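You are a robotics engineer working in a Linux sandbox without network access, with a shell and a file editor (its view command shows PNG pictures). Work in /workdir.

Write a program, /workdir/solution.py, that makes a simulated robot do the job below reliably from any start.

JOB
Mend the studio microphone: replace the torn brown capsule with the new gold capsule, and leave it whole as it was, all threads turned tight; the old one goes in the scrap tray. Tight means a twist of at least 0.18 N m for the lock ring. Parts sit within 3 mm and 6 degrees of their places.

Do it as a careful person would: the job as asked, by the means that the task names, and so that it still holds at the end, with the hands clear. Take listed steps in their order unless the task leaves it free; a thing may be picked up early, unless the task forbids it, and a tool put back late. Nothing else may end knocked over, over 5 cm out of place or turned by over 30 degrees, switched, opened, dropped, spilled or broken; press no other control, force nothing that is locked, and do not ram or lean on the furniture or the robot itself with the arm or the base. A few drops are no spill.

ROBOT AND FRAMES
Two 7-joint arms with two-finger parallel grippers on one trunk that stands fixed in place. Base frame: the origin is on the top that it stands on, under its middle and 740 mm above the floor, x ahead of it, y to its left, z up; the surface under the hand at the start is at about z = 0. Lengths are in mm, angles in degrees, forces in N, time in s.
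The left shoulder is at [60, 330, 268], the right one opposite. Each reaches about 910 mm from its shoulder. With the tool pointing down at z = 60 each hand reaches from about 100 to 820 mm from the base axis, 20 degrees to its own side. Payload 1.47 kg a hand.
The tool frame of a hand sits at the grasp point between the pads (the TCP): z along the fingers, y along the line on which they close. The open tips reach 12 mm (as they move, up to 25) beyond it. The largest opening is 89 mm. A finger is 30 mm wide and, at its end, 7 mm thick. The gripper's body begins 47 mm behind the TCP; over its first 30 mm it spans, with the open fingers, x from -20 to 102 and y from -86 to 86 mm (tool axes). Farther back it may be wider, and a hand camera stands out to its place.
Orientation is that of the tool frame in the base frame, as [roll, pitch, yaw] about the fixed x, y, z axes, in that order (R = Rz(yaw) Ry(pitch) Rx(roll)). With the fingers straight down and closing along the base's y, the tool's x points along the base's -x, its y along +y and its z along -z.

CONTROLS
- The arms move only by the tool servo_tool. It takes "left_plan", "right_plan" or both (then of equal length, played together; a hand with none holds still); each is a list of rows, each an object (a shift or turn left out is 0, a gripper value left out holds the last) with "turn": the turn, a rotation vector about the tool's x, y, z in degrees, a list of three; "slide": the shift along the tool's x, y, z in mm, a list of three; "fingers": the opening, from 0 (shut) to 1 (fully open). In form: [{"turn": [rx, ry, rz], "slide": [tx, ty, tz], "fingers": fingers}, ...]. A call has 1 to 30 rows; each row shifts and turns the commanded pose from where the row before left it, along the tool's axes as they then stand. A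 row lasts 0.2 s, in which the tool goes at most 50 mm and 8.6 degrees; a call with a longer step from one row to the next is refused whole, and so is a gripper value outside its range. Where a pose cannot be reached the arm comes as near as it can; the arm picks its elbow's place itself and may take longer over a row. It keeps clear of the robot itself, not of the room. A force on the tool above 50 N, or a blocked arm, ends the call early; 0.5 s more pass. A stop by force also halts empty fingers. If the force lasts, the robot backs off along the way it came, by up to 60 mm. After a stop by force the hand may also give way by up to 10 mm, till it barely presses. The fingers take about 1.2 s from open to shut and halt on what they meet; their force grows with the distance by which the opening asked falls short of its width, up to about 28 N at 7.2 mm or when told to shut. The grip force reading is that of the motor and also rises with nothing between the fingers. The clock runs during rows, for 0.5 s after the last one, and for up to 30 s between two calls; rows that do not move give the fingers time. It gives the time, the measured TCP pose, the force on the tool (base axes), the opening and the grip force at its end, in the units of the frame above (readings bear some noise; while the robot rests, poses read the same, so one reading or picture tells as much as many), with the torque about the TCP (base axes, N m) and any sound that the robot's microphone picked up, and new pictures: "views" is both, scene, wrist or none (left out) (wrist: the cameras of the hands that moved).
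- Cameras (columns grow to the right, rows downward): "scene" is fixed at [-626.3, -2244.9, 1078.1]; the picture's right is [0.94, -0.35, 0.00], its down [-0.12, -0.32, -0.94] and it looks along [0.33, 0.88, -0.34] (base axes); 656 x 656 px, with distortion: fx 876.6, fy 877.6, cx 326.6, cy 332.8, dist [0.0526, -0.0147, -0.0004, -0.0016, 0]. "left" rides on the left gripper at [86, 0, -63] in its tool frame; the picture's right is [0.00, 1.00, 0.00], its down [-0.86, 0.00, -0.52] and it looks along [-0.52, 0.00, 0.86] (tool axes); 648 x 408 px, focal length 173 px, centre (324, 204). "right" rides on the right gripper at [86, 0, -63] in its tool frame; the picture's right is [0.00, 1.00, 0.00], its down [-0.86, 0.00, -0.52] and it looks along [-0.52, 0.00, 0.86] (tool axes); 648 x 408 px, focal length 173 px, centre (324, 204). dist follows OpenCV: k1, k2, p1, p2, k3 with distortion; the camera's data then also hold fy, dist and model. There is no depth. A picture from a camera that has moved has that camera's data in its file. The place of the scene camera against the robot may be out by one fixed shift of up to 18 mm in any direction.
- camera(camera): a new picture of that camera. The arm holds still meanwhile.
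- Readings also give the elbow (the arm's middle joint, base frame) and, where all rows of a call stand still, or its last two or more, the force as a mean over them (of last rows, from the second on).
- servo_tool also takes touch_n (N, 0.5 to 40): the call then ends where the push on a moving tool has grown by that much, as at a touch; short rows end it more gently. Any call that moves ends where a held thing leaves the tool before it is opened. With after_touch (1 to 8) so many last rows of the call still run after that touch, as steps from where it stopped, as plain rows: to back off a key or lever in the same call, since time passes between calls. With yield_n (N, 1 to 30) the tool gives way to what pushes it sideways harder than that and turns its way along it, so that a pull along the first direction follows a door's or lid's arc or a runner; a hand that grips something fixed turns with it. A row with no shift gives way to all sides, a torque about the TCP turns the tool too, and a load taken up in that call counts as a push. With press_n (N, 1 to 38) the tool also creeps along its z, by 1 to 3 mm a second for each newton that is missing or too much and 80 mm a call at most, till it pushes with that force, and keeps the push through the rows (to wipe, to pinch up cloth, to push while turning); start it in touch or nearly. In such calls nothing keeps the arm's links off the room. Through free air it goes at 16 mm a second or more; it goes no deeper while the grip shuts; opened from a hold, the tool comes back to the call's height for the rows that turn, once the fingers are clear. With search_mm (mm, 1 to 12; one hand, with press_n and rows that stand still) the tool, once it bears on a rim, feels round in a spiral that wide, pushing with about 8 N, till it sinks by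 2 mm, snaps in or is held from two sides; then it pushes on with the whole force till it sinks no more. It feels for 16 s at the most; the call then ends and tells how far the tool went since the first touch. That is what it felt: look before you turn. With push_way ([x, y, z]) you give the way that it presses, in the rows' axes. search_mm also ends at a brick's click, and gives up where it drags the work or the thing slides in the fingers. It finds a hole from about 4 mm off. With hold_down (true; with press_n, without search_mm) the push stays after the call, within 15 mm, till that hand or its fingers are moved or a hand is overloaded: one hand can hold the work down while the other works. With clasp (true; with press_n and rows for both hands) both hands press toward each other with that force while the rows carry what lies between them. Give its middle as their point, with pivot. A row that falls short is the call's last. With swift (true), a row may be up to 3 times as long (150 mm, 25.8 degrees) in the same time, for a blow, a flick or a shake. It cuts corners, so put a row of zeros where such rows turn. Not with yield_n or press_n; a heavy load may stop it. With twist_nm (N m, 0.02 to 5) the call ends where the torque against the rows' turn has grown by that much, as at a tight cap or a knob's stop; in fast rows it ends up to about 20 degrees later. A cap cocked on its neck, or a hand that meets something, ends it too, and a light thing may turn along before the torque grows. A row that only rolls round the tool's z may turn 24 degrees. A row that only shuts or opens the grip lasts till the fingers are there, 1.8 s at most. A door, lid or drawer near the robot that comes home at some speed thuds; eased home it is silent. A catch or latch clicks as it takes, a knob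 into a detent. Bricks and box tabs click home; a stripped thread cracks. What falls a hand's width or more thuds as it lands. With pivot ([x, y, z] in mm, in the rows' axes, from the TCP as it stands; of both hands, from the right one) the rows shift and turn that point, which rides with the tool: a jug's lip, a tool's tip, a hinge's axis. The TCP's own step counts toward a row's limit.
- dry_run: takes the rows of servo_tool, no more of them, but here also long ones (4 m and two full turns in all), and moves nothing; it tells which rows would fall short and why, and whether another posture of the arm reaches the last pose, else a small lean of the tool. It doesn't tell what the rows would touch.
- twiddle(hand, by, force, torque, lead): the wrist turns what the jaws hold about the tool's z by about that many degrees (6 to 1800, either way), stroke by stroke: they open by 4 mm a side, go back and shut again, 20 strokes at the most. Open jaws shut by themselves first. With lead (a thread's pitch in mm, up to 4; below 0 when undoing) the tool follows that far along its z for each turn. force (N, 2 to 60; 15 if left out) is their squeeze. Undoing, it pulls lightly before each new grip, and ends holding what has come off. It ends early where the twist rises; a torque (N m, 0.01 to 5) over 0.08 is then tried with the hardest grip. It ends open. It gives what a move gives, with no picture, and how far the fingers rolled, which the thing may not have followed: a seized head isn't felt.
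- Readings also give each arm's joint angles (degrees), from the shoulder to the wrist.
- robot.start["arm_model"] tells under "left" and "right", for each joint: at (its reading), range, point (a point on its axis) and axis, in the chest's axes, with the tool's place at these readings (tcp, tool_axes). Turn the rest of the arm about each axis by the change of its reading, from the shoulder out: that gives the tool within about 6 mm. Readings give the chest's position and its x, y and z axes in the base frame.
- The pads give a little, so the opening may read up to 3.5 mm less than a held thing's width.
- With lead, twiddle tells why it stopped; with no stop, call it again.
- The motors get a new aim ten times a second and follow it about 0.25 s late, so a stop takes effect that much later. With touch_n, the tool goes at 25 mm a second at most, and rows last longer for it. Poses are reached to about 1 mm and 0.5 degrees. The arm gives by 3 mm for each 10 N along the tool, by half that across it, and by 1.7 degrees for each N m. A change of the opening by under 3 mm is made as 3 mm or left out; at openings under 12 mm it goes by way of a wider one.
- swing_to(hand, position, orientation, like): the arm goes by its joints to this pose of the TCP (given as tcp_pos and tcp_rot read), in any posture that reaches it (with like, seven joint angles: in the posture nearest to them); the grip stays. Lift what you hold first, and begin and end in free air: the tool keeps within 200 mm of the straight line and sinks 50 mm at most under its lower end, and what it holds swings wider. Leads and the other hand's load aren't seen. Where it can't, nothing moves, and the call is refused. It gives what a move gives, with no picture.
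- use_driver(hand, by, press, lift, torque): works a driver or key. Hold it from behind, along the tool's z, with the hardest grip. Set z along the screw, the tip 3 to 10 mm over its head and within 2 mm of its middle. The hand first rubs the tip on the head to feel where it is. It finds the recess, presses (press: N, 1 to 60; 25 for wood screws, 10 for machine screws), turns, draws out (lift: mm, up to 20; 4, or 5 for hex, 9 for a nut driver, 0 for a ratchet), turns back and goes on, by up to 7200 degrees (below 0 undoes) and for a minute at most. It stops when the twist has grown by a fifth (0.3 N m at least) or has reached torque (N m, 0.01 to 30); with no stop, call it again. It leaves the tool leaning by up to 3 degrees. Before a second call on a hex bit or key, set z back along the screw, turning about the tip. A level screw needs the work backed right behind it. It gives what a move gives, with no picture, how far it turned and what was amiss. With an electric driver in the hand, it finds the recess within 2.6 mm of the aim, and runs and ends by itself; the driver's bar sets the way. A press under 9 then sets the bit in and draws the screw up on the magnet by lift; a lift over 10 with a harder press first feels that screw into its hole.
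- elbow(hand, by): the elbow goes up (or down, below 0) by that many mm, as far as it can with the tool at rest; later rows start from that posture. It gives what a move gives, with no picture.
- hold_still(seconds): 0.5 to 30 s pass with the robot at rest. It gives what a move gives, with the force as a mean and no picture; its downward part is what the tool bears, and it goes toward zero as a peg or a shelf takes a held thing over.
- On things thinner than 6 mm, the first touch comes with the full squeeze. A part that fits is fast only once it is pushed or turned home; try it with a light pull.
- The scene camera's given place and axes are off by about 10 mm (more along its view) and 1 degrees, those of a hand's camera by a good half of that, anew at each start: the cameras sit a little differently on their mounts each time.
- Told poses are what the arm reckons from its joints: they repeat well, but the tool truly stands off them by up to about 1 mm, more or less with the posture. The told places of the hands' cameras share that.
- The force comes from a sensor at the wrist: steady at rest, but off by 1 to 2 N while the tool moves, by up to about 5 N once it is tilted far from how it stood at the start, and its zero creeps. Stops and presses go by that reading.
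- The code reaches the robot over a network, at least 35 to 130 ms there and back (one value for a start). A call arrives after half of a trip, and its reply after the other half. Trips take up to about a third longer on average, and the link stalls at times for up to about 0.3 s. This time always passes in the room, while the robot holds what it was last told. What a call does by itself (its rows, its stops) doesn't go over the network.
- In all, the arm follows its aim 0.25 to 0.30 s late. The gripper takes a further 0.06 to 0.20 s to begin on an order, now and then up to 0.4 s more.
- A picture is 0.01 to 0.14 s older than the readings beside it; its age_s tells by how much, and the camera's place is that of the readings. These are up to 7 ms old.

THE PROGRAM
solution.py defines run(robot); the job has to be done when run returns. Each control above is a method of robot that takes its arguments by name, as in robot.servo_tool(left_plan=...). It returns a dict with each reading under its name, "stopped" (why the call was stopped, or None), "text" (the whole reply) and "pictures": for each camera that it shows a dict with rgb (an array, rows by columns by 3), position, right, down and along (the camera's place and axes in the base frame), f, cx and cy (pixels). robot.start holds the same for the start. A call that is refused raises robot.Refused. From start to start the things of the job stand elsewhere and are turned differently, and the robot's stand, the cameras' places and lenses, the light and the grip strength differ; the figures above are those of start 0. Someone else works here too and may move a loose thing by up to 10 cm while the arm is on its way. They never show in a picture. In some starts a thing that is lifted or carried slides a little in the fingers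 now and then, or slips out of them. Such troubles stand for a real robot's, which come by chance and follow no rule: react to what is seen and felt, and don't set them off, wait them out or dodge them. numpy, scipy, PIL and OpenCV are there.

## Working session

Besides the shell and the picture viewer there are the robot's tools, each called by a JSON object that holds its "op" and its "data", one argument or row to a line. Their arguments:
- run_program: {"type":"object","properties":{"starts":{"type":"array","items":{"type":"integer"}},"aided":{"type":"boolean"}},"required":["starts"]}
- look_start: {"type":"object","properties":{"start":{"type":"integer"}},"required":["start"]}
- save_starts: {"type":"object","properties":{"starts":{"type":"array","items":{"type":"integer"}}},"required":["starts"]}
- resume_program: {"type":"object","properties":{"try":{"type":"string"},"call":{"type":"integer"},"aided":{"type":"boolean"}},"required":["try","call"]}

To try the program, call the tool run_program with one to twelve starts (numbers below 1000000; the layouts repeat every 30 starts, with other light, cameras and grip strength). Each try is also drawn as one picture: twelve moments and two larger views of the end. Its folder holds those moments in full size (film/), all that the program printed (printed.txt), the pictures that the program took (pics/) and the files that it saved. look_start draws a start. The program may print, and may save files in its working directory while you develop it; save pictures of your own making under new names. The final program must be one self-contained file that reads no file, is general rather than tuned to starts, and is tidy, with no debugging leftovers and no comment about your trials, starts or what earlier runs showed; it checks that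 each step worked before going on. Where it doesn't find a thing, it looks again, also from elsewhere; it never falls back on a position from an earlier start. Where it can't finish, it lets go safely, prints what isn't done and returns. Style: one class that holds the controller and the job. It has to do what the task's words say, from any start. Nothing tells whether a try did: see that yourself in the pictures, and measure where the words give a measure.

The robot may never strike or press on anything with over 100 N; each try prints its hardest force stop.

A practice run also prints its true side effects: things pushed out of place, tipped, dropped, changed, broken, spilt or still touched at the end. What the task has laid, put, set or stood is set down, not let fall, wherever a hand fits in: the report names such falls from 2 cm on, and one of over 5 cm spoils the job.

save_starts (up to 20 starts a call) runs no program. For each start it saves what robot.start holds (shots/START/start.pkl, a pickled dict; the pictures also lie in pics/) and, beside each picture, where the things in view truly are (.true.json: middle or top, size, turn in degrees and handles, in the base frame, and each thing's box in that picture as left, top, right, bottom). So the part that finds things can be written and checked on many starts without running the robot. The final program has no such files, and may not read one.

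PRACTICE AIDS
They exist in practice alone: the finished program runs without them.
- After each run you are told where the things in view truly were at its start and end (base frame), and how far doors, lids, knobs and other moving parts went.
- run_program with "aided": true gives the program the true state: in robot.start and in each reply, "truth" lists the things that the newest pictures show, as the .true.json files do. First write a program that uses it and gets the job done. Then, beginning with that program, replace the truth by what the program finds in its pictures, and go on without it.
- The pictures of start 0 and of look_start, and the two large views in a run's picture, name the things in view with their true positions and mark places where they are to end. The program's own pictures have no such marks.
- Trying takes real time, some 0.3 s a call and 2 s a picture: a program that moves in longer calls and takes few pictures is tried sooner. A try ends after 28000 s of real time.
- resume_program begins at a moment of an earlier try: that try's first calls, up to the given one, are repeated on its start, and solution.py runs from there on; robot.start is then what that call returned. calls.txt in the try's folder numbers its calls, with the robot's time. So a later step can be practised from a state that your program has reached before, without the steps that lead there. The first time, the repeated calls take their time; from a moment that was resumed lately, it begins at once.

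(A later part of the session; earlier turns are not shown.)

```bash
cd /workdir; ls; ls dev runs; cat dev/v1.py
```

```text
cams.py
dev
mont.py
pics
runs
shots
solution.py
start0
v
dev:
base.py
e1.py
e10.py
e11.py
e12.py
e13.py
e14.py
e15.py
e2.py
e3.py
e4.py
e5.py
e6.py
e7.py
e8.py
e9.py
kin.py
v1.py

runs:
003_start8
004_start8
005_start8
006_start8
007_start8
008_start8
009_start8
010_start8
011_start8
012_start8
013_start8
014_start8
015_start8
016_start8
017_start8
018_start0
019_start0
020_start1
020_start15
020_start2
020_start5
021_start1
021_start10
021_start13
021_start15
021_start2
021_start24
021_start3
021_start4
021_start5
021_start6
021_start7
021_start9
import numpy as np, cv2, pickle
from scipy.spatial.transform import Rotation as Ro
np.set_printoptions(precision=1,suppress=True,linewidth=200)
DOWN=np.diag([-1.,1.,-1.])
def axes(yaw,pitch=0.): return Ro.from_euler('yz',[pitch,yaw],degrees=True).as_matrix()@DOWN
def at(xy,z): return np.array([xy[0],xy[1],z],float)
class Fail(Exception): pass
class J:
    def __init__(s,robot):
        s.r=robot; s.st=robot.start; s.shots=[]; s.truth={}; s.prev={}
        s.aim={h:s.pose(h) for h in('left','right')}; s.yaw=0.; s.pitch=0.; s.zero=np.zeros(6); s.heard=''
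    def pose(s,h='right'):
        return np.array(s.st[h+'_tcp_pos'],float),Ro.from_euler('xyz',s.st[h+'_tcp_rot'],degrees=True).as_matrix()
    @property
    def p(s): return s.pose()[0]
    def wrench(s): return np.r_[s.st['right_ft_force'],s.st['right_moment']]-s.zero
    def log(s,t):
        w=s.wrench(); print(f"{s.st['clock']:.0f} {t}: p {s.p} F {w[:3]} M {np.round(w[3:]*100).astype(int)} w {s.st['right_gripper_width']} g {s.st['right_grasp_force']}")
    def tare(s):
        s.send([{}]*3); s.zero=s.zero+s.wrench()
    def send(s,rows,h='right',**k):
        s.st=s.r.servo_tool(**{h+'_plan':rows},**k)
        p0,R=s.aim[h]; p=p0
        for r in rows:
            p=p+R@np.array(r.get('slide',[0,0,0.])); R=R@Ro.from_rotvec(r.get('turn',[0,0,0]),degrees=True).as_matrix()
        stop=s.st['stopped']
        if stop and "row's line" in stop and np.linalg.norm(p-p0)>0:
            d=(p-p0)/np.linalg.norm(p-p0); p=p0+d*(d@(s.pose(h)[0]-p0))
        elif stop:
            p,R=s.pose(h)
            if 'torque' not in stop: print('   STOP',stop)
        elif 'out of reach' in s.st['text']:
            print(s.st['text'][:300]); raise Fail('reach')
        s.aim[h]=(p,R)
        extra=[x for x in s.st['text'].split('\n') if not any(x.startswith(k) for k in ('clock','left_','right_','chest','left joints','right joints','stopped in','head '))]
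        if extra: print('   |',' | '.join(extra)[:300])
        s.heard=' '.join(extra)
        return stop
    def move(s,p=None,yaw=None,pitch=None,step=45,turn=8,still=0,**k):
        p0,R=s.aim['right']; p=p0 if p is None else np.array(p,float)
        y0=np.degrees(np.arctan2(-R[0,1],R[1,1])); q=s.pose()[0]
        ref=np.degrees(np.arctan2(q[1]+330,q[0]-60))-180-s.st['right_joint angles'][6]
        y0+=360*round((ref-y0)/360)
        yaw=s.yaw if yaw is None else yaw; pitch=s.pitch if pitch is None else pitch
        n=max(1,int(np.ceil(max(np.linalg.norm(p-p0)/step,np.hypot(yaw-y0,pitch-s.pitch)/turn))))
        rows=[]
        for i in range(0 if turn>8.5 else 1,n+1):
            R1=axes(y0+(yaw-y0)*i/n,s.pitch+(pitch-s.pitch)*i/n)
            rv=Ro.from_matrix(R.T@R1).as_rotvec(degrees=True); sl=R.T@(p-p0)/n*(i>0)
            rows.append({'turn':[round(float(v),4) for v in rv],'slide':[round(float(v),4) for v in sl]}); R=R1
        rows+=[{}]*still; s.yaw,s.pitch=yaw,pitch
        for i in range(0,len(rows),30):
            stop=s.send(rows[i:i+30],**k)
            if stop:
                R=s.aim['right'][1]; y=np.degrees(np.arctan2(-R[0,1],R[1,1])); q=s.p
                ref=np.degrees(np.arctan2(q[1]+330,q[0]-60))-180-s.st['right_joint angles'][6]
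                s.yaw=y+360*round((ref-y)/360)
                return stop
    def shift(s,d,**k): return s.move(s.aim['right'][0]+d,**k)
    def trim(s,p):
        for i in range(3):
            e=np.array(p)-s.p; e[2]=0
            if np.abs(e).max()<0.45: break
            s.shift(e*0.8,step=5)
    def grip(s,w): return s.send([{'fingers':float(np.clip(w/89.,0,1))}])
    def look(s,tag,cam='right'):
        r=s.r.camera(camera=cam); pic=dict(r['pictures'][cam]); pic['png']=cv2.imencode('.png',pic.pop('rgb'))[1]
        s.shots.append({'tag':tag,'cam':cam,'pic':pic,'st':{k:v for k,v in s.st.items() if k not in('pictures','truth','arm_model')},'truth':r.get('truth')})
        for x in r.get('truth',[]):
            if 'centre' in x: s.truth[x['name']]=x
    def T(s,n): return np.array(s.truth[n]['centre'][:2],float) if n in s.truth else s.M
    def rel(s,n,t):
        x=s.truth[n]; print(f" {t}: {n} at {np.array(x['centre']).astype(int)} y {x['yaw']:.0f} t {x['tilt']} rel {np.array(x['centre'])-s.p}")
    def rmax(s,z): return 705-max(0,z-130)*0.32
    def travel(s,xy,z,H,yaw=0.):
        S=np.array([60.,-330.])
        def top(q): return min(H,130+(705-np.linalg.norm(q-S))/0.32)
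        def inner(q): r=np.linalg.norm(q-S); return S+(q-S)*min(1,s.rmax(H)/r)
        a=s.aim['right'][0]; xy=np.array(xy,float)
        if a[2]<H-1:
            s.move(at(a,max(a[2],top(a[:2]))))
            if top(a[:2])<H: s.move(at(inner(a[:2]),H))
        s.move(at(inner(xy),H),yaw,0.)
        if top(xy)<H: s.move(at(xy,max(z,top(xy))))
        s.move(at(xy,z))
    def lower(s,z,step=3,n=3.5):
        while True:
            if not s.move(at(s.aim['right'][0],z),step=step,touch_n=n): return False
            s.shift([0,0,-2],still=2)
            if s.wrench()[2]>1.8:
                s.move(at(s.aim['right'][0],s.p[2])); return True
            if s.aim['right'][0][2]<=z: return False
    def feed(s,dz,done,n):
        lat=np.zeros(2); peak=0
        for i in range(n):
            F=s.wrench()[:3]
            lat=0.7*lat+0.25*F[:2] if abs(F[2])>1.5 else lat*0
            s.shift(np.r_[lat,dz],step=5,still=2); F=s.wrench()[:3]
            peak=max(peak,abs(F[2]))
            if done(F,peak): break
        return peak
    def pick(s,n,foot,off,wopen,w,H):
        s.travel(s.T(n),max(120,foot+off+(75 if n!='lock ring' else 40)) if foot<100 else H,H); s.grip(wopen); s.look('hover '+n)
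        for k in range(3):
            q=s.T(n); e=np.linalg.norm(q-s.p[:2])
            if e<4: break
            print('MOVED',n,e); s.travel(q,s.p[2],H); s.look('hover '+n)
        s.move(at(q,s.aim['right'][0][2])); s.tare()
        if s.lower(foot+off,step=5,n=5): s.look('blocked'); s.rel(n,'blocked'); raise Fail('blocked '+n)
        s.trim(at(q,0)); s.look('grasp '+n); s.grip(w)
        for k in range(4):
            if w<56 or 56.3<=s.st['right_gripper_width']<=57.3: break
            w+=56.8-s.st['right_gripper_width']; s.log('retry'); s.grip(62); s.grip(w)
        s.log('gripped '+n)
        s.shift([0,0,12],step=3); s.look('lifted '+n); s.rel(n,'lifted')
    def park(s,n,xy,off,wopen,H):
        s.travel(xy,12+off+25,H); s.look('carried '+n); s.rel(n,'carried'); s.tare()
        dz=s.p[2]-s.truth[n]['foot_top_z'][0]
        s.move(at(xy,12+dz+4),step=10)
        if n=='windscreen': s.shift([0,0,-5],step=2)
        else: s.lower(12+dz-5,step=1.5,n=3)
        s.grip(wopen); s.look('released '+n); s.rel(n,'parked')
    def place(s,n,top,seat,wopen,H):
        dz=s.p[2]-s.truth[n]['foot_top_z'][0]
        s.travel(s.M,top+dz+22,max(H,top+dz+22)); s.look('over '+n); s.rel(n,'over')
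        M=s.T('studio microphone')
        if np.linalg.norm(M-s.M)>2: print('MOVED mic',M); s.M=M
        if n=='windscreen': s.grip(56.9); s.log('relaxed')
        dz=s.p[2]-s.truth[n]['foot_top_z'][0]; o=s.p[:2]-s.T(n); o[1]=0
        if abs(o[0])<1: o[0]=0
        s.move(at(s.M+o,top+dz+6)); s.trim(at(s.M+o,0)); s.look('entry '+n); s.tare()
        s.lower(seat+dz-(2 if n!='windscreen' else 0),step=2.5,n=3.5); s.log('down '+n); s.look('down '+n)
        s.grip(wopen); s.look('seated '+n); s.rel(n,'seated')
    def centre(s):
        a=s.aim['right'][0]; y=s.aim['right'][1][:2,1]
        s.M=s.M+y*(y@(s.p[:2]-s.M))*0.8
    def hand(s,w):
        B=[(-16,16,w/2+13,-23),(-16,16,w/2+48,18),(-27,37,57,47),(37,112,20,56),(-62,-27,22,78),(-50,50,55,110)]
        P=[]
        for x0,x1,y,z in B:
            X,Y=np.meshgrid(np.linspace(x0,x1,int((x1-x0)/12)+2),np.linspace(-y,y,int(y/6)+2)); P.append(np.c_[X.ravel(),Y.ravel(),-z+0*X.ravel()])
        return np.vstack(P)
    def clear(s,p,R,w,obs):
        P=p+s.hand(w)@R.T
        return min(np.maximum(np.linalg.norm(P[:,:2]-q,axis=1)-r,P[:,2]-top).min() for q,r,top in obs)
    def plan(s):
        M=s.M; T=s.T('scrap tray'); C=s.T('new gold capsule')
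        obs=[(M,29,235),(M,60,28),(T+[0,15],50,34),(T-[0,15],50,34),(C,18,65),(M+[75,200],18,31)]; hands=[(at(C,57),48)]
        spots={}
        for n,r,h,z,w in(('windscreen',29,73,45,80),('lock ring',29,16,39,74),('head basket',25,66,45,62),('inner screen',19,56,43,57)):
            best=None
            for dx in np.arange(-100,101,20.):
                for dy in np.arange(-220,221,20.):
                    q=M+[dx,dy]; d=np.linalg.norm(q-[60,-330])
                    if not 240<d<660 or np.linalg.norm(q-[60,330])<215: continue
                    c=min([s.clear(at(q,z),DOWN,w,obs)]+[s.clear(a,DOWN,b,[(q,r,12+h)]) for a,b in hands]+[np.linalg.norm(q-o)-r-ro for o,ro,_ in obs])
                    sc=min(c,26)-0.02*np.hypot(dx,dy)
                    if best is None or sc>best[0]: best=(sc,q,c)
            spots[n]=best[1]; obs.append((best[1],r,12+h)); hands.append((at(best[1],z),w)); print(n,best[1]-M,round(best[2]))
        return spots
    def run(s):
        p,R=s.aim['left']; S=np.array([60,330,0.]); v=p-S; a=np.degrees(np.arctan2(v[1],v[0])); n=int(abs(65-a)/5)+1; rows=[]
        for i in range(n):
            Q=Ro.from_euler('z',(65-a)/n,degrees=True).as_matrix(); v1=Q@v
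            rows.append({'slide':list(map(float,R.T@(v1-v))),'turn':list(map(float,R.T@[0,0,(65-a)/n]))}); v=v1; R=Q@R
        s.send(rows,'left'); s.look('first'); s.look('scene','scene')
        s.M=s.T('studio microphone'); M=s.M
        s.move(at(M,340)); s.look('cal')
        for y in (-90,-180,-270): s.move(yaw=y,turn=23); s.look('cal')
        s.move(yaw=0,turn=23); s.move(at(M+[40,-110],290)); s.look('cal'); s.move(at(M+[40,90],290)); s.look('cal')
        spots=s.plan()
        s.pick('windscreen',162,33,80,56.9,280); s.M=s.T('studio microphone')
        s.move(at(s.M,262),step=5); s.look('off'); s.rel('windscreen','off'); s.grip(52.5); s.look('tightened'); s.rel('windscreen','tightened'); s.park('windscreen',spots['windscreen'],33,78,275)
        s.travel(s.M,260,275); s.grip(70); s.look('hover ring')
        M=s.T('studio microphone')
        if np.linalg.norm(M-s.M)>2: print('MOVED mic',M); s.M=M
        s.move(at(s.M,260)); s.move(at(s.M,182),step=20); s.trim(at(s.M,0)); s.look('grasp ring'); s.tare()
        s.lower(166,step=1,n=2.5); s.zr=s.p[2]+1.5; s.log('palm')
        turned=0; free=False
        while not free and turned<2000:
            s.move(at(s.M,s.zr),yaw=-270,turn=23); s.grip(0)
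            if not turned:
                pk=0
                for i in range(3): s.move(yaw=s.yaw+0.8,still=2); pk=min(pk,s.wrench()[5])
                s.move(yaw=-260,turn=2); s.log(f'breakaway {pk:.2f}')
            for part in ([270] if turned<800 else [90,90,90]):
                turned+=part; y=-270+(turned-1)%270+1
                s.move(at(s.M,s.zr+(y+270)/180),yaw=y,turn=15)
                if turned>800:
                    s.shift([0,0,2.5],step=3,still=2)
                    if s.wrench()[2]>-1.8: free=True; break
                    s.shift([0,0,-2.5])
            if not free: s.grip(67)
        s.log(f'free after {turned}+20'); s.look('ring free'); s.rel('lock ring','free')
        s.move(at(s.M,262),step=8); s.move(yaw=0,turn=23); s.park('lock ring',spots['lock ring'],27,72,275)
        s.pick('head basket',152,33,62,0,260); s.move(at(s.M,255),step=6); s.park('head basket',spots['head basket'],33,62,265)
        s.pick('inner screen',152,31,57,0,250); s.move(at(s.M,248),step=6); s.park('inner screen',spots['inner screen'],31,57,255)
        n='torn brown capsule'
        s.travel(s.T(n),240,250); s.grip(48); s.look('hover '+n); s.move(at(s.T(n),240)); s.move(at(s.T(n),194),step=15); s.trim(at(s.T(n),0)); s.look('grasp '+n); s.tare(); s.grip(0)
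        z0=s.p[2]
        def done(F,pk):
            if abs(F[2])>9: s.log('pull')
            return 'pop' in s.heard or s.p[2]-z0>3 or pk>30
        pk=s.feed(1.2,done,22); print('PULL',pk,s.heard); s.look('pulled'); s.rel(n,'pulled'); s.rel('studio microphone','pulled')
        if 'pop' not in s.heard: s.shift([0,0,z0-s.aim['right'][0][2]],step=1); s.grip(50); s.look('x'); raise Fail('no pop')
        s.travel(s.T('scrap tray'),140,240); s.look('over tray'); s.rel(n,'over tray'); T=s.T('scrap tray')
        s.move(at(T+[8,0],110),pitch=30); s.move(at(T+[8,0],60)); s.tare(); s.lower(30,step=1.5,n=2.5); s.grip(38); s.look('released '+n); s.move(at(T+[20,0],110)); s.move(pitch=0); s.look('tray'); s.rel(n,'in tray')
        n='new gold capsule'
        s.pick(n,22,35,48,0,240); s.shift([0,0,10]); 
        s.travel(s.M,222,232); s.look('over '+n); s.rel(n,'over')
        dz=s.p[2]-s.truth[n]['foot_top_z'][0]; o=s.p[:2]-s.T(n); o[1]=0
        if abs(o[0])<1: o[0]=0
        s.M=s.T('studio microphone'); s.move(at(s.M+o,168+dz+3)); s.trim(at(s.M+o,0)); s.look('entry '+n); s.tare()
        s.feed(-1.5,lambda F,pk:pk>2,9); s.log('entered'); s.look('down '+n); s.rel(n,'down')
        s.grip(38); s.move(at(s.M,233),step=12); s.grip(0); s.look('push'); s.rel(n,'standing'); s.tare()
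        pk=s.feed(-2,lambda F,pk:'snap' in s.heard or pk>44,22); print('PUSH',pk,s.heard); s.log('pushed')
        s.move(at(s.M,240),step=5); s.grip(57); s.look('seated '+n); s.rel(n,'seated')
        s.pick('inner screen',12,31,57,0,255); s.place('inner screen',202,152,57,255)
        s.pick('head basket',12,33,62,0,262); s.place('head basket',208,152,62,262)
        s.pick('lock ring',12,27,74,0,270); s.place('lock ring',218,149.5,68,270)
        left=turned; tight=False
        for k in range(12):
            s.move(at(s.M,s.zr+1.5),step=5); s.move(yaw=0,turn=23); s.tare(); s.grip(0)
            if k==0: s.shift([0,0,-1])
            fast=min(270,max(0,left-130))
            stop=None
            if fast: stop=s.move(at(s.M,s.aim['right'][0][2]-fast/180),yaw=-fast,turn=14,twist_nm=0.15)
            if not stop and fast<270: stop=s.move(at(s.M,s.zr),yaw=-270,turn=1.6,twist_nm=0.09)
            left+=s.yaw; s.log(f'stroke left {left:.0f} {bool(stop)}')
            if stop:
                for i in range(14):
                    s.move(yaw=s.yaw-0.4,still=2); print('  ',round(s.yaw,1),round(s.wrench()[5],2),s.p[2],end=';')
                    if s.wrench()[5]>0.27: tight=True; break
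            s.grip(67)
            if tight: break
        s.move(yaw=0,turn=23); s.look('tight'); s.rel('lock ring','tight'); s.rel('head basket','tight')
        s.pick('windscreen',12,33,80,52.5,280); s.place('windscreen',218,163,80,280)
        s.move(at(s.M,300)); s.look('end'); s.rel('windscreen','end'); s.rel('studio microphone','end')
def run(robot):
    j=J(robot)
    import contextlib,traceback
    with open('log.txt','w') as f, contextlib.redirect_stdout(f):
        try: j.run()
        except Exception as e: print('FAIL',traceback.format_exc()[-600:])
        finally: pickle.dump(j.shots,open('shots.pkl','wb'))
```

```bash
cd /workdir; cat runs/021_start1/log.txt | cut -c1-220; ls runs/021_start1 runs/021_start1/film; cat mont.py
```

```text
windscreen [-100.  -80.] 27
lock ring [-100.   80.] 27
head basket [100.  80.] 27
inner screen [ -20. -180.] 26
31 retry: p [305.   80.  195.5] F [ 0.1 -0.4 -0.2] M [ 6  0 -1] w 57.7 g 0.8
   STOP stopped in row 1 (right hand): the held thing left the tool; the commanded pose is now the measured one
34 gripped windscreen: p [304.8  79.8 195.3] F [ 0.1 -0.6 -0.1] M [ 5  0 -1] w 57.7 g 4.0
 lifted: windscreen at [305  80 210] y -90 t 0 rel [0.2 0.  2.6]
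 off: windscreen at [305  80 263] y -89 t 1 rel [ 0.5  0.4 -0.2]
 tightened: windscreen at [306  80 261] y -89 t 1 rel [ 1.5  0.1 -1.4]
 carried: windscreen at [206  -1  69] y -89 t 1 rel [ 1.6 -0.3 -1.1]
 parked: windscreen at [206  -1  49] y -89 t 0 rel [ 1.2 -0.5 -0.5]
62 palm: p [305.1  80.  171.8] F [-0.8 -0.9  0.5] M [ 3 -6 -3] w 70.3 g 0.1
72 breakaway -0.20: p [304.7  80.1 173.1] F [-0.4  0.2 -0.2] M [-2 -3  0] w 57.7 g 26.5
127 free after 1170+20: p [304.9  79.6 178.8] F [-0.3  0.  -0.6] M [ 1 -6 -2] w 57.7 g 26.9
 free: lock ring at [305  80 159] y 1 t 0 rel [  0.1   0.4 -19.8]
 carried: lock ring at [205 160  47] y -180 t 0 rel [  0.3  -0.2 -19.9]
 parked: lock ring at [206 160  20] y -180 t 0 rel [  0.4   0.  -19.5]
158 gripped head basket: p [305.4  80.1 184.8] F [ 0.3 -0.2  0.1] M [ 3  3 -1] w 41.6 g 26.2
 lifted: head basket at [305  80 197] y -90 t 0 rel [-0.2  0.1  0.1]
 carried: head basket at [404 160  70] y -90 t 0 rel [-0.5 -0.2  0.4]
 parked: head basket at [404 160  45] y -90 t 0 rel [-0.9 -0.4  0. ]
188 gripped inner screen: p [305.2  80.2 182.5] F [-0.1  0.   0.4] M [-1 -1  0] w 36.8 g 26.9
 lifted: inner screen at [305  80 192] y -90 t 0 rel [ 0.  -0.1 -2.3]
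 carried: inner screen at [ 285 -100   66] y -90 t 0 rel [-0.8  0.  -2. ]
 parked: inner screen at [ 285 -100   40] y -90 t 0 rel [-0.6 -0.5 -2.2]
220 pull: p [304.7  79.8 193.8] F [  0.9  -1.7 -10.7] M [-1 -4 -9] w 27.6 g 27.8
222 pull: p [304.7  79.7 193.8] F [  1.3   1.4 -14.6] M [  7  -3 -20] w 27.6 g 28.1
223 pull: p [304.7  79.8 193.8] F [ -0.9  -0.6 -15. ] M [  7   0 -21] w 27.6 g 27.3
   | heard: pop
PULL 15.0 heard: pop
 pulled: torn brown capsule at [306  80 188] y -89 t 3 rel [  0.3  -0.5 -13.6]
 pulled: studio microphone at [305  80  90] y -90 t 0 rel [  -0.7   -0.5 -111.6]
 over tray: torn brown capsule at [ 379 -110  127] y -89 t 3 rel [ -0.5  -1.  -13.9]
 in tray: torn brown capsule at [ 389 -109   20] y -84 t 90 rel [-10.5   0.8 -90.5]
254 gripped new gold capsule: p [324.9 210.3  56.6] F [-0.4 -0.1  0.2] M [ 1 -4 -1] w 27.6 g 27.8
 lifted: new gold capsule at [325 209  56] y -90 t 0 rel [ -0.1  -0.5 -13.2]
 over: new gold capsule at [305  80 208] y -90 t 0 rel [  0.    0.  -12.9]
273 entered: p [305.1  80.  194.7] F [-0.2  0.2  2.4] M [-1 -4 -1] w 27.6 g 27.8
 down: new gold capsule at [305  80 182] y -90 t 0 rel [ -0.1   0.  -12.7]
 standing: new gold capsule at [305  80 182] y -90 t 0 rel [  0.8  -0.2 -50.3]
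   | heard: snap
PUSH 33.6 heard: snap
295 pushed: p [304.3  80.2 226.3] F [-0.6 -2.5 33.6] M [-22  -1   2] w 0.0 g 21.9
 seated: new gold capsule at [305  80 181] y -90 t 0 rel [  0.2  -0.2 -58.4]
310 gripped inner screen: p [ 284.5 -100.5   42.3] F [0.  0.1 0.3] M [-2 -1  1] w 36.8 g 27.8
 lifted: inner screen at [ 286 -101   53] y -90 t 0 rel [ 1.1 -0.6 -2. ]
 over: inner screen at [305  80 251] y -90 t 0 rel [ 0.3  0.1 -2.1]
328 down inner screen: p [304.7  79.8 182.6] F [ 0.  -0.1  0.5] M [ 0 -1 -1] w 36.8 g 28.0
 seated: inner screen at [305  80 180] y -90 t 0 rel [ 0.3  0.2 -2.5]
342 gripped head basket: p [404.1 159.9  44.9] F [-0.1  0.2  0. ] M [-3  0 -1] w 41.6 g 27.4
 lifted: head basket at [404 159  57] y -90 t 0 rel [ 0.  -0.5  0.7]
 over: head basket at [305  80 263] y -90 t 0 rel [ 0.2 -0.2  0.3]
360 down head basket: p [305.7  79.5 184.5] F [0.3 0.  1.3] M [-6  7  2] w 41.6 g 26.9
 seated: head basket at [306  80 185] y -90 t 0 rel [0.4 0.5 0.6]
376 gripped lock ring: p [206.6 159.6  38.7] F [ 0.  -0.2  0.4] M [ 0 -1 -2] w 57.7 g 27.7
 lifted: lock ring at [206 159  32] y -180 t 0 rel [ -0.3  -0.8 -18.9]
 over: lock ring at [303  80 248] y -180 t 0 rel [ -1.1   0.5 -17.9]
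394 down lock ring: p [306.1  80.2 175.2] F [-0.5  0.   1.3] M [-4  0 -2] w 57.7 g 26.9
 seated: lock ring at [305  80 157] y -180 t 0 rel [ -0.9   0.  -17.2]
406 stroke left 900 False: p [304.7  79.9 173.3] F [0.7 0.  3.4] M [-2  0  3] w 57.7 g 27.4
419 stroke left 630 False: p [304.6  80.  173.4] F [ 0.7 -0.1  3. ] M [1 0 3] w 57.7 g 27.0
432 stroke left 360 False: p [304.6  79.3 172.9] F [0.9 0.6 2.9] M [-2  7  2] w 57.7 g 27.2
450 stroke left 90 False: p [304.8  79.6 172.1] F [-0.3  0.3 -0.1] M [-1 -1  3] w 57.7 g 27.1
462 stroke left 73 True: p [304.3  79.8 173.2] F [0.  0.2 0. ] M [ 0  2 -6] w 57.7 g 26.9
   -17.3 0.14 173.2;   -17.7 0.12 173.2;   -18.1 0.15 173.2;   -18.5 0.18 173.2;   -18.9 0.2 173.2;   -19.3 0.21 173.2;   -19.7 0.25 173.2;   -20.1 0.22 173.2;   -20.5 0.27 173.2;   -20.9 0.32 173.2; tight: lock ring at 
 tight: head basket at [305  80 185] y -91 t 0 rel [ 0.9  0.  11.7]
488 gripped windscreen: p [206.1   0.4  45.5] F [-0.3  0.1  1. ] M [-2  2 -1] w 51.4 g 1.5
 lifted: windscreen at [205   0  60] y -89 t 0 rel [-0.8  0.   2.9]
 over: windscreen at [305  80 276] y -89 t 0 rel [-0.4 -0.3  2.6]
494 relaxed: p [305.5  80.4 273.4] F [-0.2  0.1 -0.7] M [ 0 -3 -1] w 57.0 g 1.1
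507 down windscreen: p [305.9  79.4 238.8] F [-5.9 -0.5 -0.6] M [ 2  9 -2] w 57.0 g 1.8
 seated: windscreen at [304  80 199] y -90 t 0 rel [ -1.8   0.4 -39.7]
 end: windscreen at [304  80 199] y -90 t 0 rel [  -3.7    0.3 -100.9]
 end: studio microphone at [305  80  90] y -90 t 0 rel [  -2.7    0.3 -209.9]
runs/021_start1:
calls.txt
film
film.png
log.txt
pics
printed.txt
shots.pkl
solution.py

runs/021_start1/film:
00_0s.png
01_21s.png
02_53s.png
03_77s.png
04_99s.png
05_122s.png
06_162s.png
07_203s.png
08_253s.png
09_314s.png
10_414s.png
11_510s.png
import sys,cv2,numpy as np
def mont(files,out,cols=3,scale=1.0,crop=None):
    ims=[]
    for f in files:
        im=cv2.imread(f)
        if crop: im=im[crop[1]:crop[3],crop[0]:crop[2]]
        im=cv2.resize(im,None,fx=scale,fy=scale,interpolation=cv2.INTER_CUBIC if scale>1 else cv2.INTER_AREA)
        cv2.putText(im,'/'.join(f.split('/')[-3::2]),(4,14),0,0.45,(0,255,255),1)
        ims.append(im)
    h=max(i.shape[0] for i in ims);w=max(i.shape[1] for i in ims)
    rows=(len(ims)+cols-1)//cols
    M=np.zeros((rows*h,cols*w,3),np.uint8)
    for k,i in enumerate(ims):
        M[k//cols*h:k//cols*h+i.shape[0],k%cols*w:k%cols*w+i.shape[1]]=i
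    cv2.imwrite(out,M)
if __name__=='__main__':
    out=sys.argv[1];cols=int(sys.argv[2]);scale=float(sys.argv[3])
    a=sys.argv[4:];crop=None
    if a[0].startswith('c='): crop=list(map(int,a[0][2:].split(',')));a=a[1:]
    mont(a,out,cols,scale,crop)
```

```bash
cd /workdir; for s in 2 3 4 5 6 7 10 13 15; do echo == $s; grep -E "STOP|MOVED|PULL|PUSH|breakaway|free after|stroke left.*True|;|heard" runs/021_start$s/log.txt | cut -c1-260; done
```

```text
== 2
72 breakaway -0.21: p [304.4  80.3 172.5] F [-2.2  2.1  0. ] M [ 2 -3 -2] w 57.6 g 27.3
127 free after 1170+20: p [305.3  80.3 178.5] F [ 0.  -0.1 -0.3] M [ 1 -1  0] w 57.6 g 26.5
   | heard: pop
PULL 17.5 heard: pop
   | heard: snap
PUSH 25.6 heard: snap
437 stroke left 90 True: p [305.4  80.7 171.8] F [-1.2 -0.1  0.4] M [ 7  5 -3] w 57.6 g 27.7
   -270.2 -0.03 171.8;   -270.6 -0.01 171.8;   -271.0 0.01 171.8;   -271.4 0.03 171.8;   -271.8 0.02 171.8;   -272.2 -0.01 171.8;   -272.6 0.01 171.8;   -273.0 0.05 171.8;   -273.4 0.06 171.8;   -273.8 0.08 171.8;   -274.2 0.1 171.8;   -274.6 0.18 171.8;   -27
   -0.3 -0.02 174.6;   -0.7 0.22 174.6;   -1.1 0.25 174.6;   -1.5 0.23 174.6;   -1.9 0.28 174.6; tight: lock ring at [306  80 151] y 172 t 0 rel [  0.   -0.1 -23.5]
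== 3
   STOP stopped in row 1 (right hand): the held thing left the tool; the commanded pose is now the measured one
   STOP stopped in row 3 (right hand): the held thing left the tool; the commanded pose is now the measured one
82 breakaway -0.19: p [305.3  80.  172.4] F [ 0.3 -0.4  0.3] M [ 1 -1 -1] w 57.6 g 27.3
139 free after 1170+20: p [305.3  79.9 177.2] F [ 0.2 -0.1 -0.4] M [ 0  4 -1] w 57.6 g 26.8
   | heard: pop
PULL 15.899999999999999 heard: pop
   | heard: snap
PUSH 24.7 heard: snap
480 stroke left 89 True: p [305.   79.8 173.1] F [-0.1  0.1  0.4] M [ -2   0 -11] w 57.6 g 27.2
   -1.5 0.0 173.1;   -1.9 0.14 173.1;   -2.3 0.14 173.1;   -2.7 0.16 173.1;   -3.1 0.18 173.1;   -3.5 0.2 173.1;   -3.9 0.21 173.1;   -4.3 0.23 173.1;   -4.7 0.23 173.1;   -5.1 0.26 173.1;   -5.5 0.29 173.1; tight: lock ring at [305  80 151] y 175 t 0 rel [  0
== 4
71 breakaway -0.18: p [304.7  80.1 172.5] F [ 0.2  0.1 -0.2] M [-5  1 -2] w 57.7 g 26.7
128 free after 1170+20: p [305.   79.9 177.4] F [ 0.1  0.1 -0.3] M [-3  5  0] w 57.7 g 27.2
   | heard: pop
PULL 15.9 heard: pop
   | heard: snap
PUSH 15.6 heard: snap
453 stroke left 88 True: p [304.9  80.4 172.8] F [-0.2 -0.6  1.2] M [ 0 -1 -3] w 57.1 g 26.4
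   -2.5 0.02 172.8;   -2.9 0.03 172.8;   -3.3 0.02 172.8;   -3.7 0.02 172.8;   -4.1 0.02 172.8;   -4.5 0.01 172.8;   -4.9 0.03 172.8;   -5.3 0.02 172.8;   -5.7 0.02 172.8;   -6.1 0.0 172.8;   -6.5 0.02 172.8;   -6.9 0.05 172.8;   -7.3 0.07 172.8;   -7.7 0.06 1
   -1.3 -0.01 173.8;   -1.7 0.14 173.8;   -2.1 0.15 173.8;   -2.5 0.15 173.8;   -2.9 0.17 173.8;   -3.3 0.18 173.8;   -3.7 0.22 173.8;   -4.1 0.22 173.8;   -4.5 0.24 173.8;   -4.9 0.21 173.8;   -5.3 0.25 173.8;   -5.7 0.28 173.8; tight: lock ring at [305  80 1
== 5
78 breakaway -0.21: p [305.6 179.8 172.7] F [0.3 0.4 0.2] M [-4  9 -3] w 57.6 g 27.7
134 free after 1170+20: p [305.2 180.4 177.6] F [ 0.5  0.2 -0.6] M [-3  7 -1] w 57.6 g 27.6
   | heard: pop
PULL 18.9 heard: pop
   | heard: snap
PUSH 22.599999999999998 heard: snap
MOVED head basket 29.52964612046679
486 stroke left 88 True: p [305.  179.8 173. ] F [-0.1 -0.3  0.2] M [  6  -1 -15] w 57.6 g 26.8
   -2.7 0.01 173.0;   -3.1 0.15 173.0;   -3.5 0.17 173.0;   -3.9 0.18 173.0;   -4.3 0.2 173.0;   -4.7 0.22 173.0;   -5.1 0.22 173.0;   -5.5 0.24 173.0;   -5.9 0.26 173.0;   -6.3 0.24 173.0;   -6.7 0.25 173.0;   -7.1 0.31 173.0; tight: lock ring at [305 180 151
== 6
70 breakaway -0.21: p [304.9  81.1 172.6] F [-0.4  0.4  0.3] M [ 2 -2 -2] w 57.6 g 27.3
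126 free after 1170+20: p [305.   80.6 178.3] F [ 0.1  0.1 -0.8] M [-1  2 -1] w 57.6 g 27.3
   | heard: pop
PULL 19.0 heard: pop
   | heard: snap
PUSH 32.400000000000006 heard: snap
468 stroke left 88 True: p [305.   81.2 172.4] F [-0.2  0.3  0. ] M [ 0  0 -9] w 57.6 g 27.4
   -1.9 0.02 172.4;   -2.3 0.14 172.4;   -2.7 0.13 172.4;   -3.1 0.16 172.4;   -3.5 0.2 172.4;   -3.9 0.21 172.4;   -4.3 0.24 172.4;   -4.7 0.2 172.4;   -5.1 0.24 172.4;   -5.5 0.29 172.4; tight: lock ring at [305  81 151] y 176 t 0 rel [  0.   -0.2 -21.4]
   STOP stopped in row 3 (right hand): the held thing left the tool; the commanded pose is now the measured one
== 7
76 breakaway -0.17: p [304.5  80.3 172.1] F [ 0.  -0.2  0.4] M [ 1 -3 -1] w 57.6 g 27.8
132 free after 1170+20: p [304.7  79.8 178. ] F [-0.3  0.  -0.1] M [-1 -5  2] w 57.6 g 27.6
   | heard: pop
PULL 19.8 heard: pop
   | heard: snap
PUSH 25.1 heard: snap
464 stroke left 88 True: p [304.3  80.1 172.7] F [ 0.   0.3 -0.4] M [-5 -1 -9] w 57.6 g 27.2
   -2.4 0.0 172.7;   -2.8 0.15 172.7;   -3.2 0.16 172.7;   -3.6 0.12 172.7;   -4.0 0.19 172.7;   -4.4 0.22 172.7;   -4.8 0.18 172.7;   -5.2 0.24 172.7;   -5.6 0.27 172.6;   -6.0 0.23 172.6;   -6.4 0.28 172.6; tight: lock ring at [305  80 151] y 175 t 0 rel [  
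   STOP stopped in row 2 (right hand): the held thing left the tool; the commanded pose is now the measured one
== 10
75 breakaway -0.20: p [305.6  29.9 173.1] F [0.8 0.1 0.4] M [-1  3 -2] w 57.7 g 27.0
131 free after 1170+20: p [305.1  29.8 178.4] F [ 0.1  0.2 -0.4] M [-3  4  0] w 57.7 g 26.5
   | heard: pop
PULL 19.2 heard: pop
   | heard: snap
PUSH 26.599999999999998 heard: snap
456 stroke left 90 True: p [303.7  30.8 173.1] F [0.1 0.5 0.2] M [ 0  1 -6] w 57.7 g 27.0
   -0.9 0.06 173.2;   -1.3 0.06 173.1;   -1.7 0.08 173.1;   -2.1 0.11 173.1;   -2.5 0.14 173.1;   -2.9 0.15 173.1;   -3.3 0.17 173.1;   -3.7 0.19 173.1;   -4.1 0.21 173.1;   -4.5 0.22 173.1;   -4.9 0.24 173.1;   -5.3 0.21 173.1;   -5.7 0.25 173.1;   -6.1 0.29 
   STOP stopped in row 1 (right hand): the held thing left the tool; the commanded pose is now the measured one
== 13
72 breakaway -0.19: p [305.7 179.7 172.9] F [ 0.   0.4 -0.2] M [-4 -2 -2] w 57.8 g 27.4
129 free after 1170+20: p [305.  180.  177.8] F [-0.2  0.3 -0.7] M [-3 -3  0] w 57.8 g 27.5
   | heard: pop
PULL 19.5 heard: pop
   | heard: snap
PUSH 15.6 heard: snap
466 stroke left 90 True: p [305.2 179.9 171.4] F [ 0.  -0.9 -0.2] M [  5   2 -15] w 57.8 g 26.5
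   -270.0 0.04 171.4;   -270.4 0.14 171.4;   -270.8 0.17 171.4;   -271.2 0.28 171.4; tight: lock ring at [305 180 151] y 179 t 0 rel [ -0.2   0.3 -20.4]
   STOP stopped in row 1 (right hand): the held thing left the tool; the commanded pose is now the measured one
== 15
72 breakaway -0.23: p [304.5 -19.6 172.7] F [-0.2  0.3  0.1] M [-3  2 -1] w 57.7 g 27.2
130 free after 1170+20: p [304.5 -19.7 178.2] F [ 0.4  0.  -0.5] M [ 0  8 -2] w 57.7 g 27.0
   | heard: pop
PULL 19.2 heard: pop
   | heard: snap
PUSH 19.3 heard: snap
462 stroke left 89 True: p [304.4 -20.  172.8] F [-1.   0.4 -0.2] M [-2 -2 -3] w 57.7 g 27.3
   -1.2 -0.02 172.8;   -1.6 0.0 172.8;   -2.0 -0.01 172.8;   -2.4 0.01 172.8;   -2.8 0.05 172.8;   -3.2 0.07 172.8;   -3.6 0.09 172.8;   -4.0 0.1 172.8;   -4.4 0.1 172.8;   -4.8 0.14 172.8;   -5.2 0.15 172.8;   -5.6 0.18 172.8;   -6.0 0.2 172.7;   -6.4 0.22 17
   -0.7 0.0 174.8;   -1.1 0.26 174.8;   -1.5 0.28 174.8; tight: lock ring at [306 -20 151] y 175 t 0 rel [  0.2   0.  -23.8]
```

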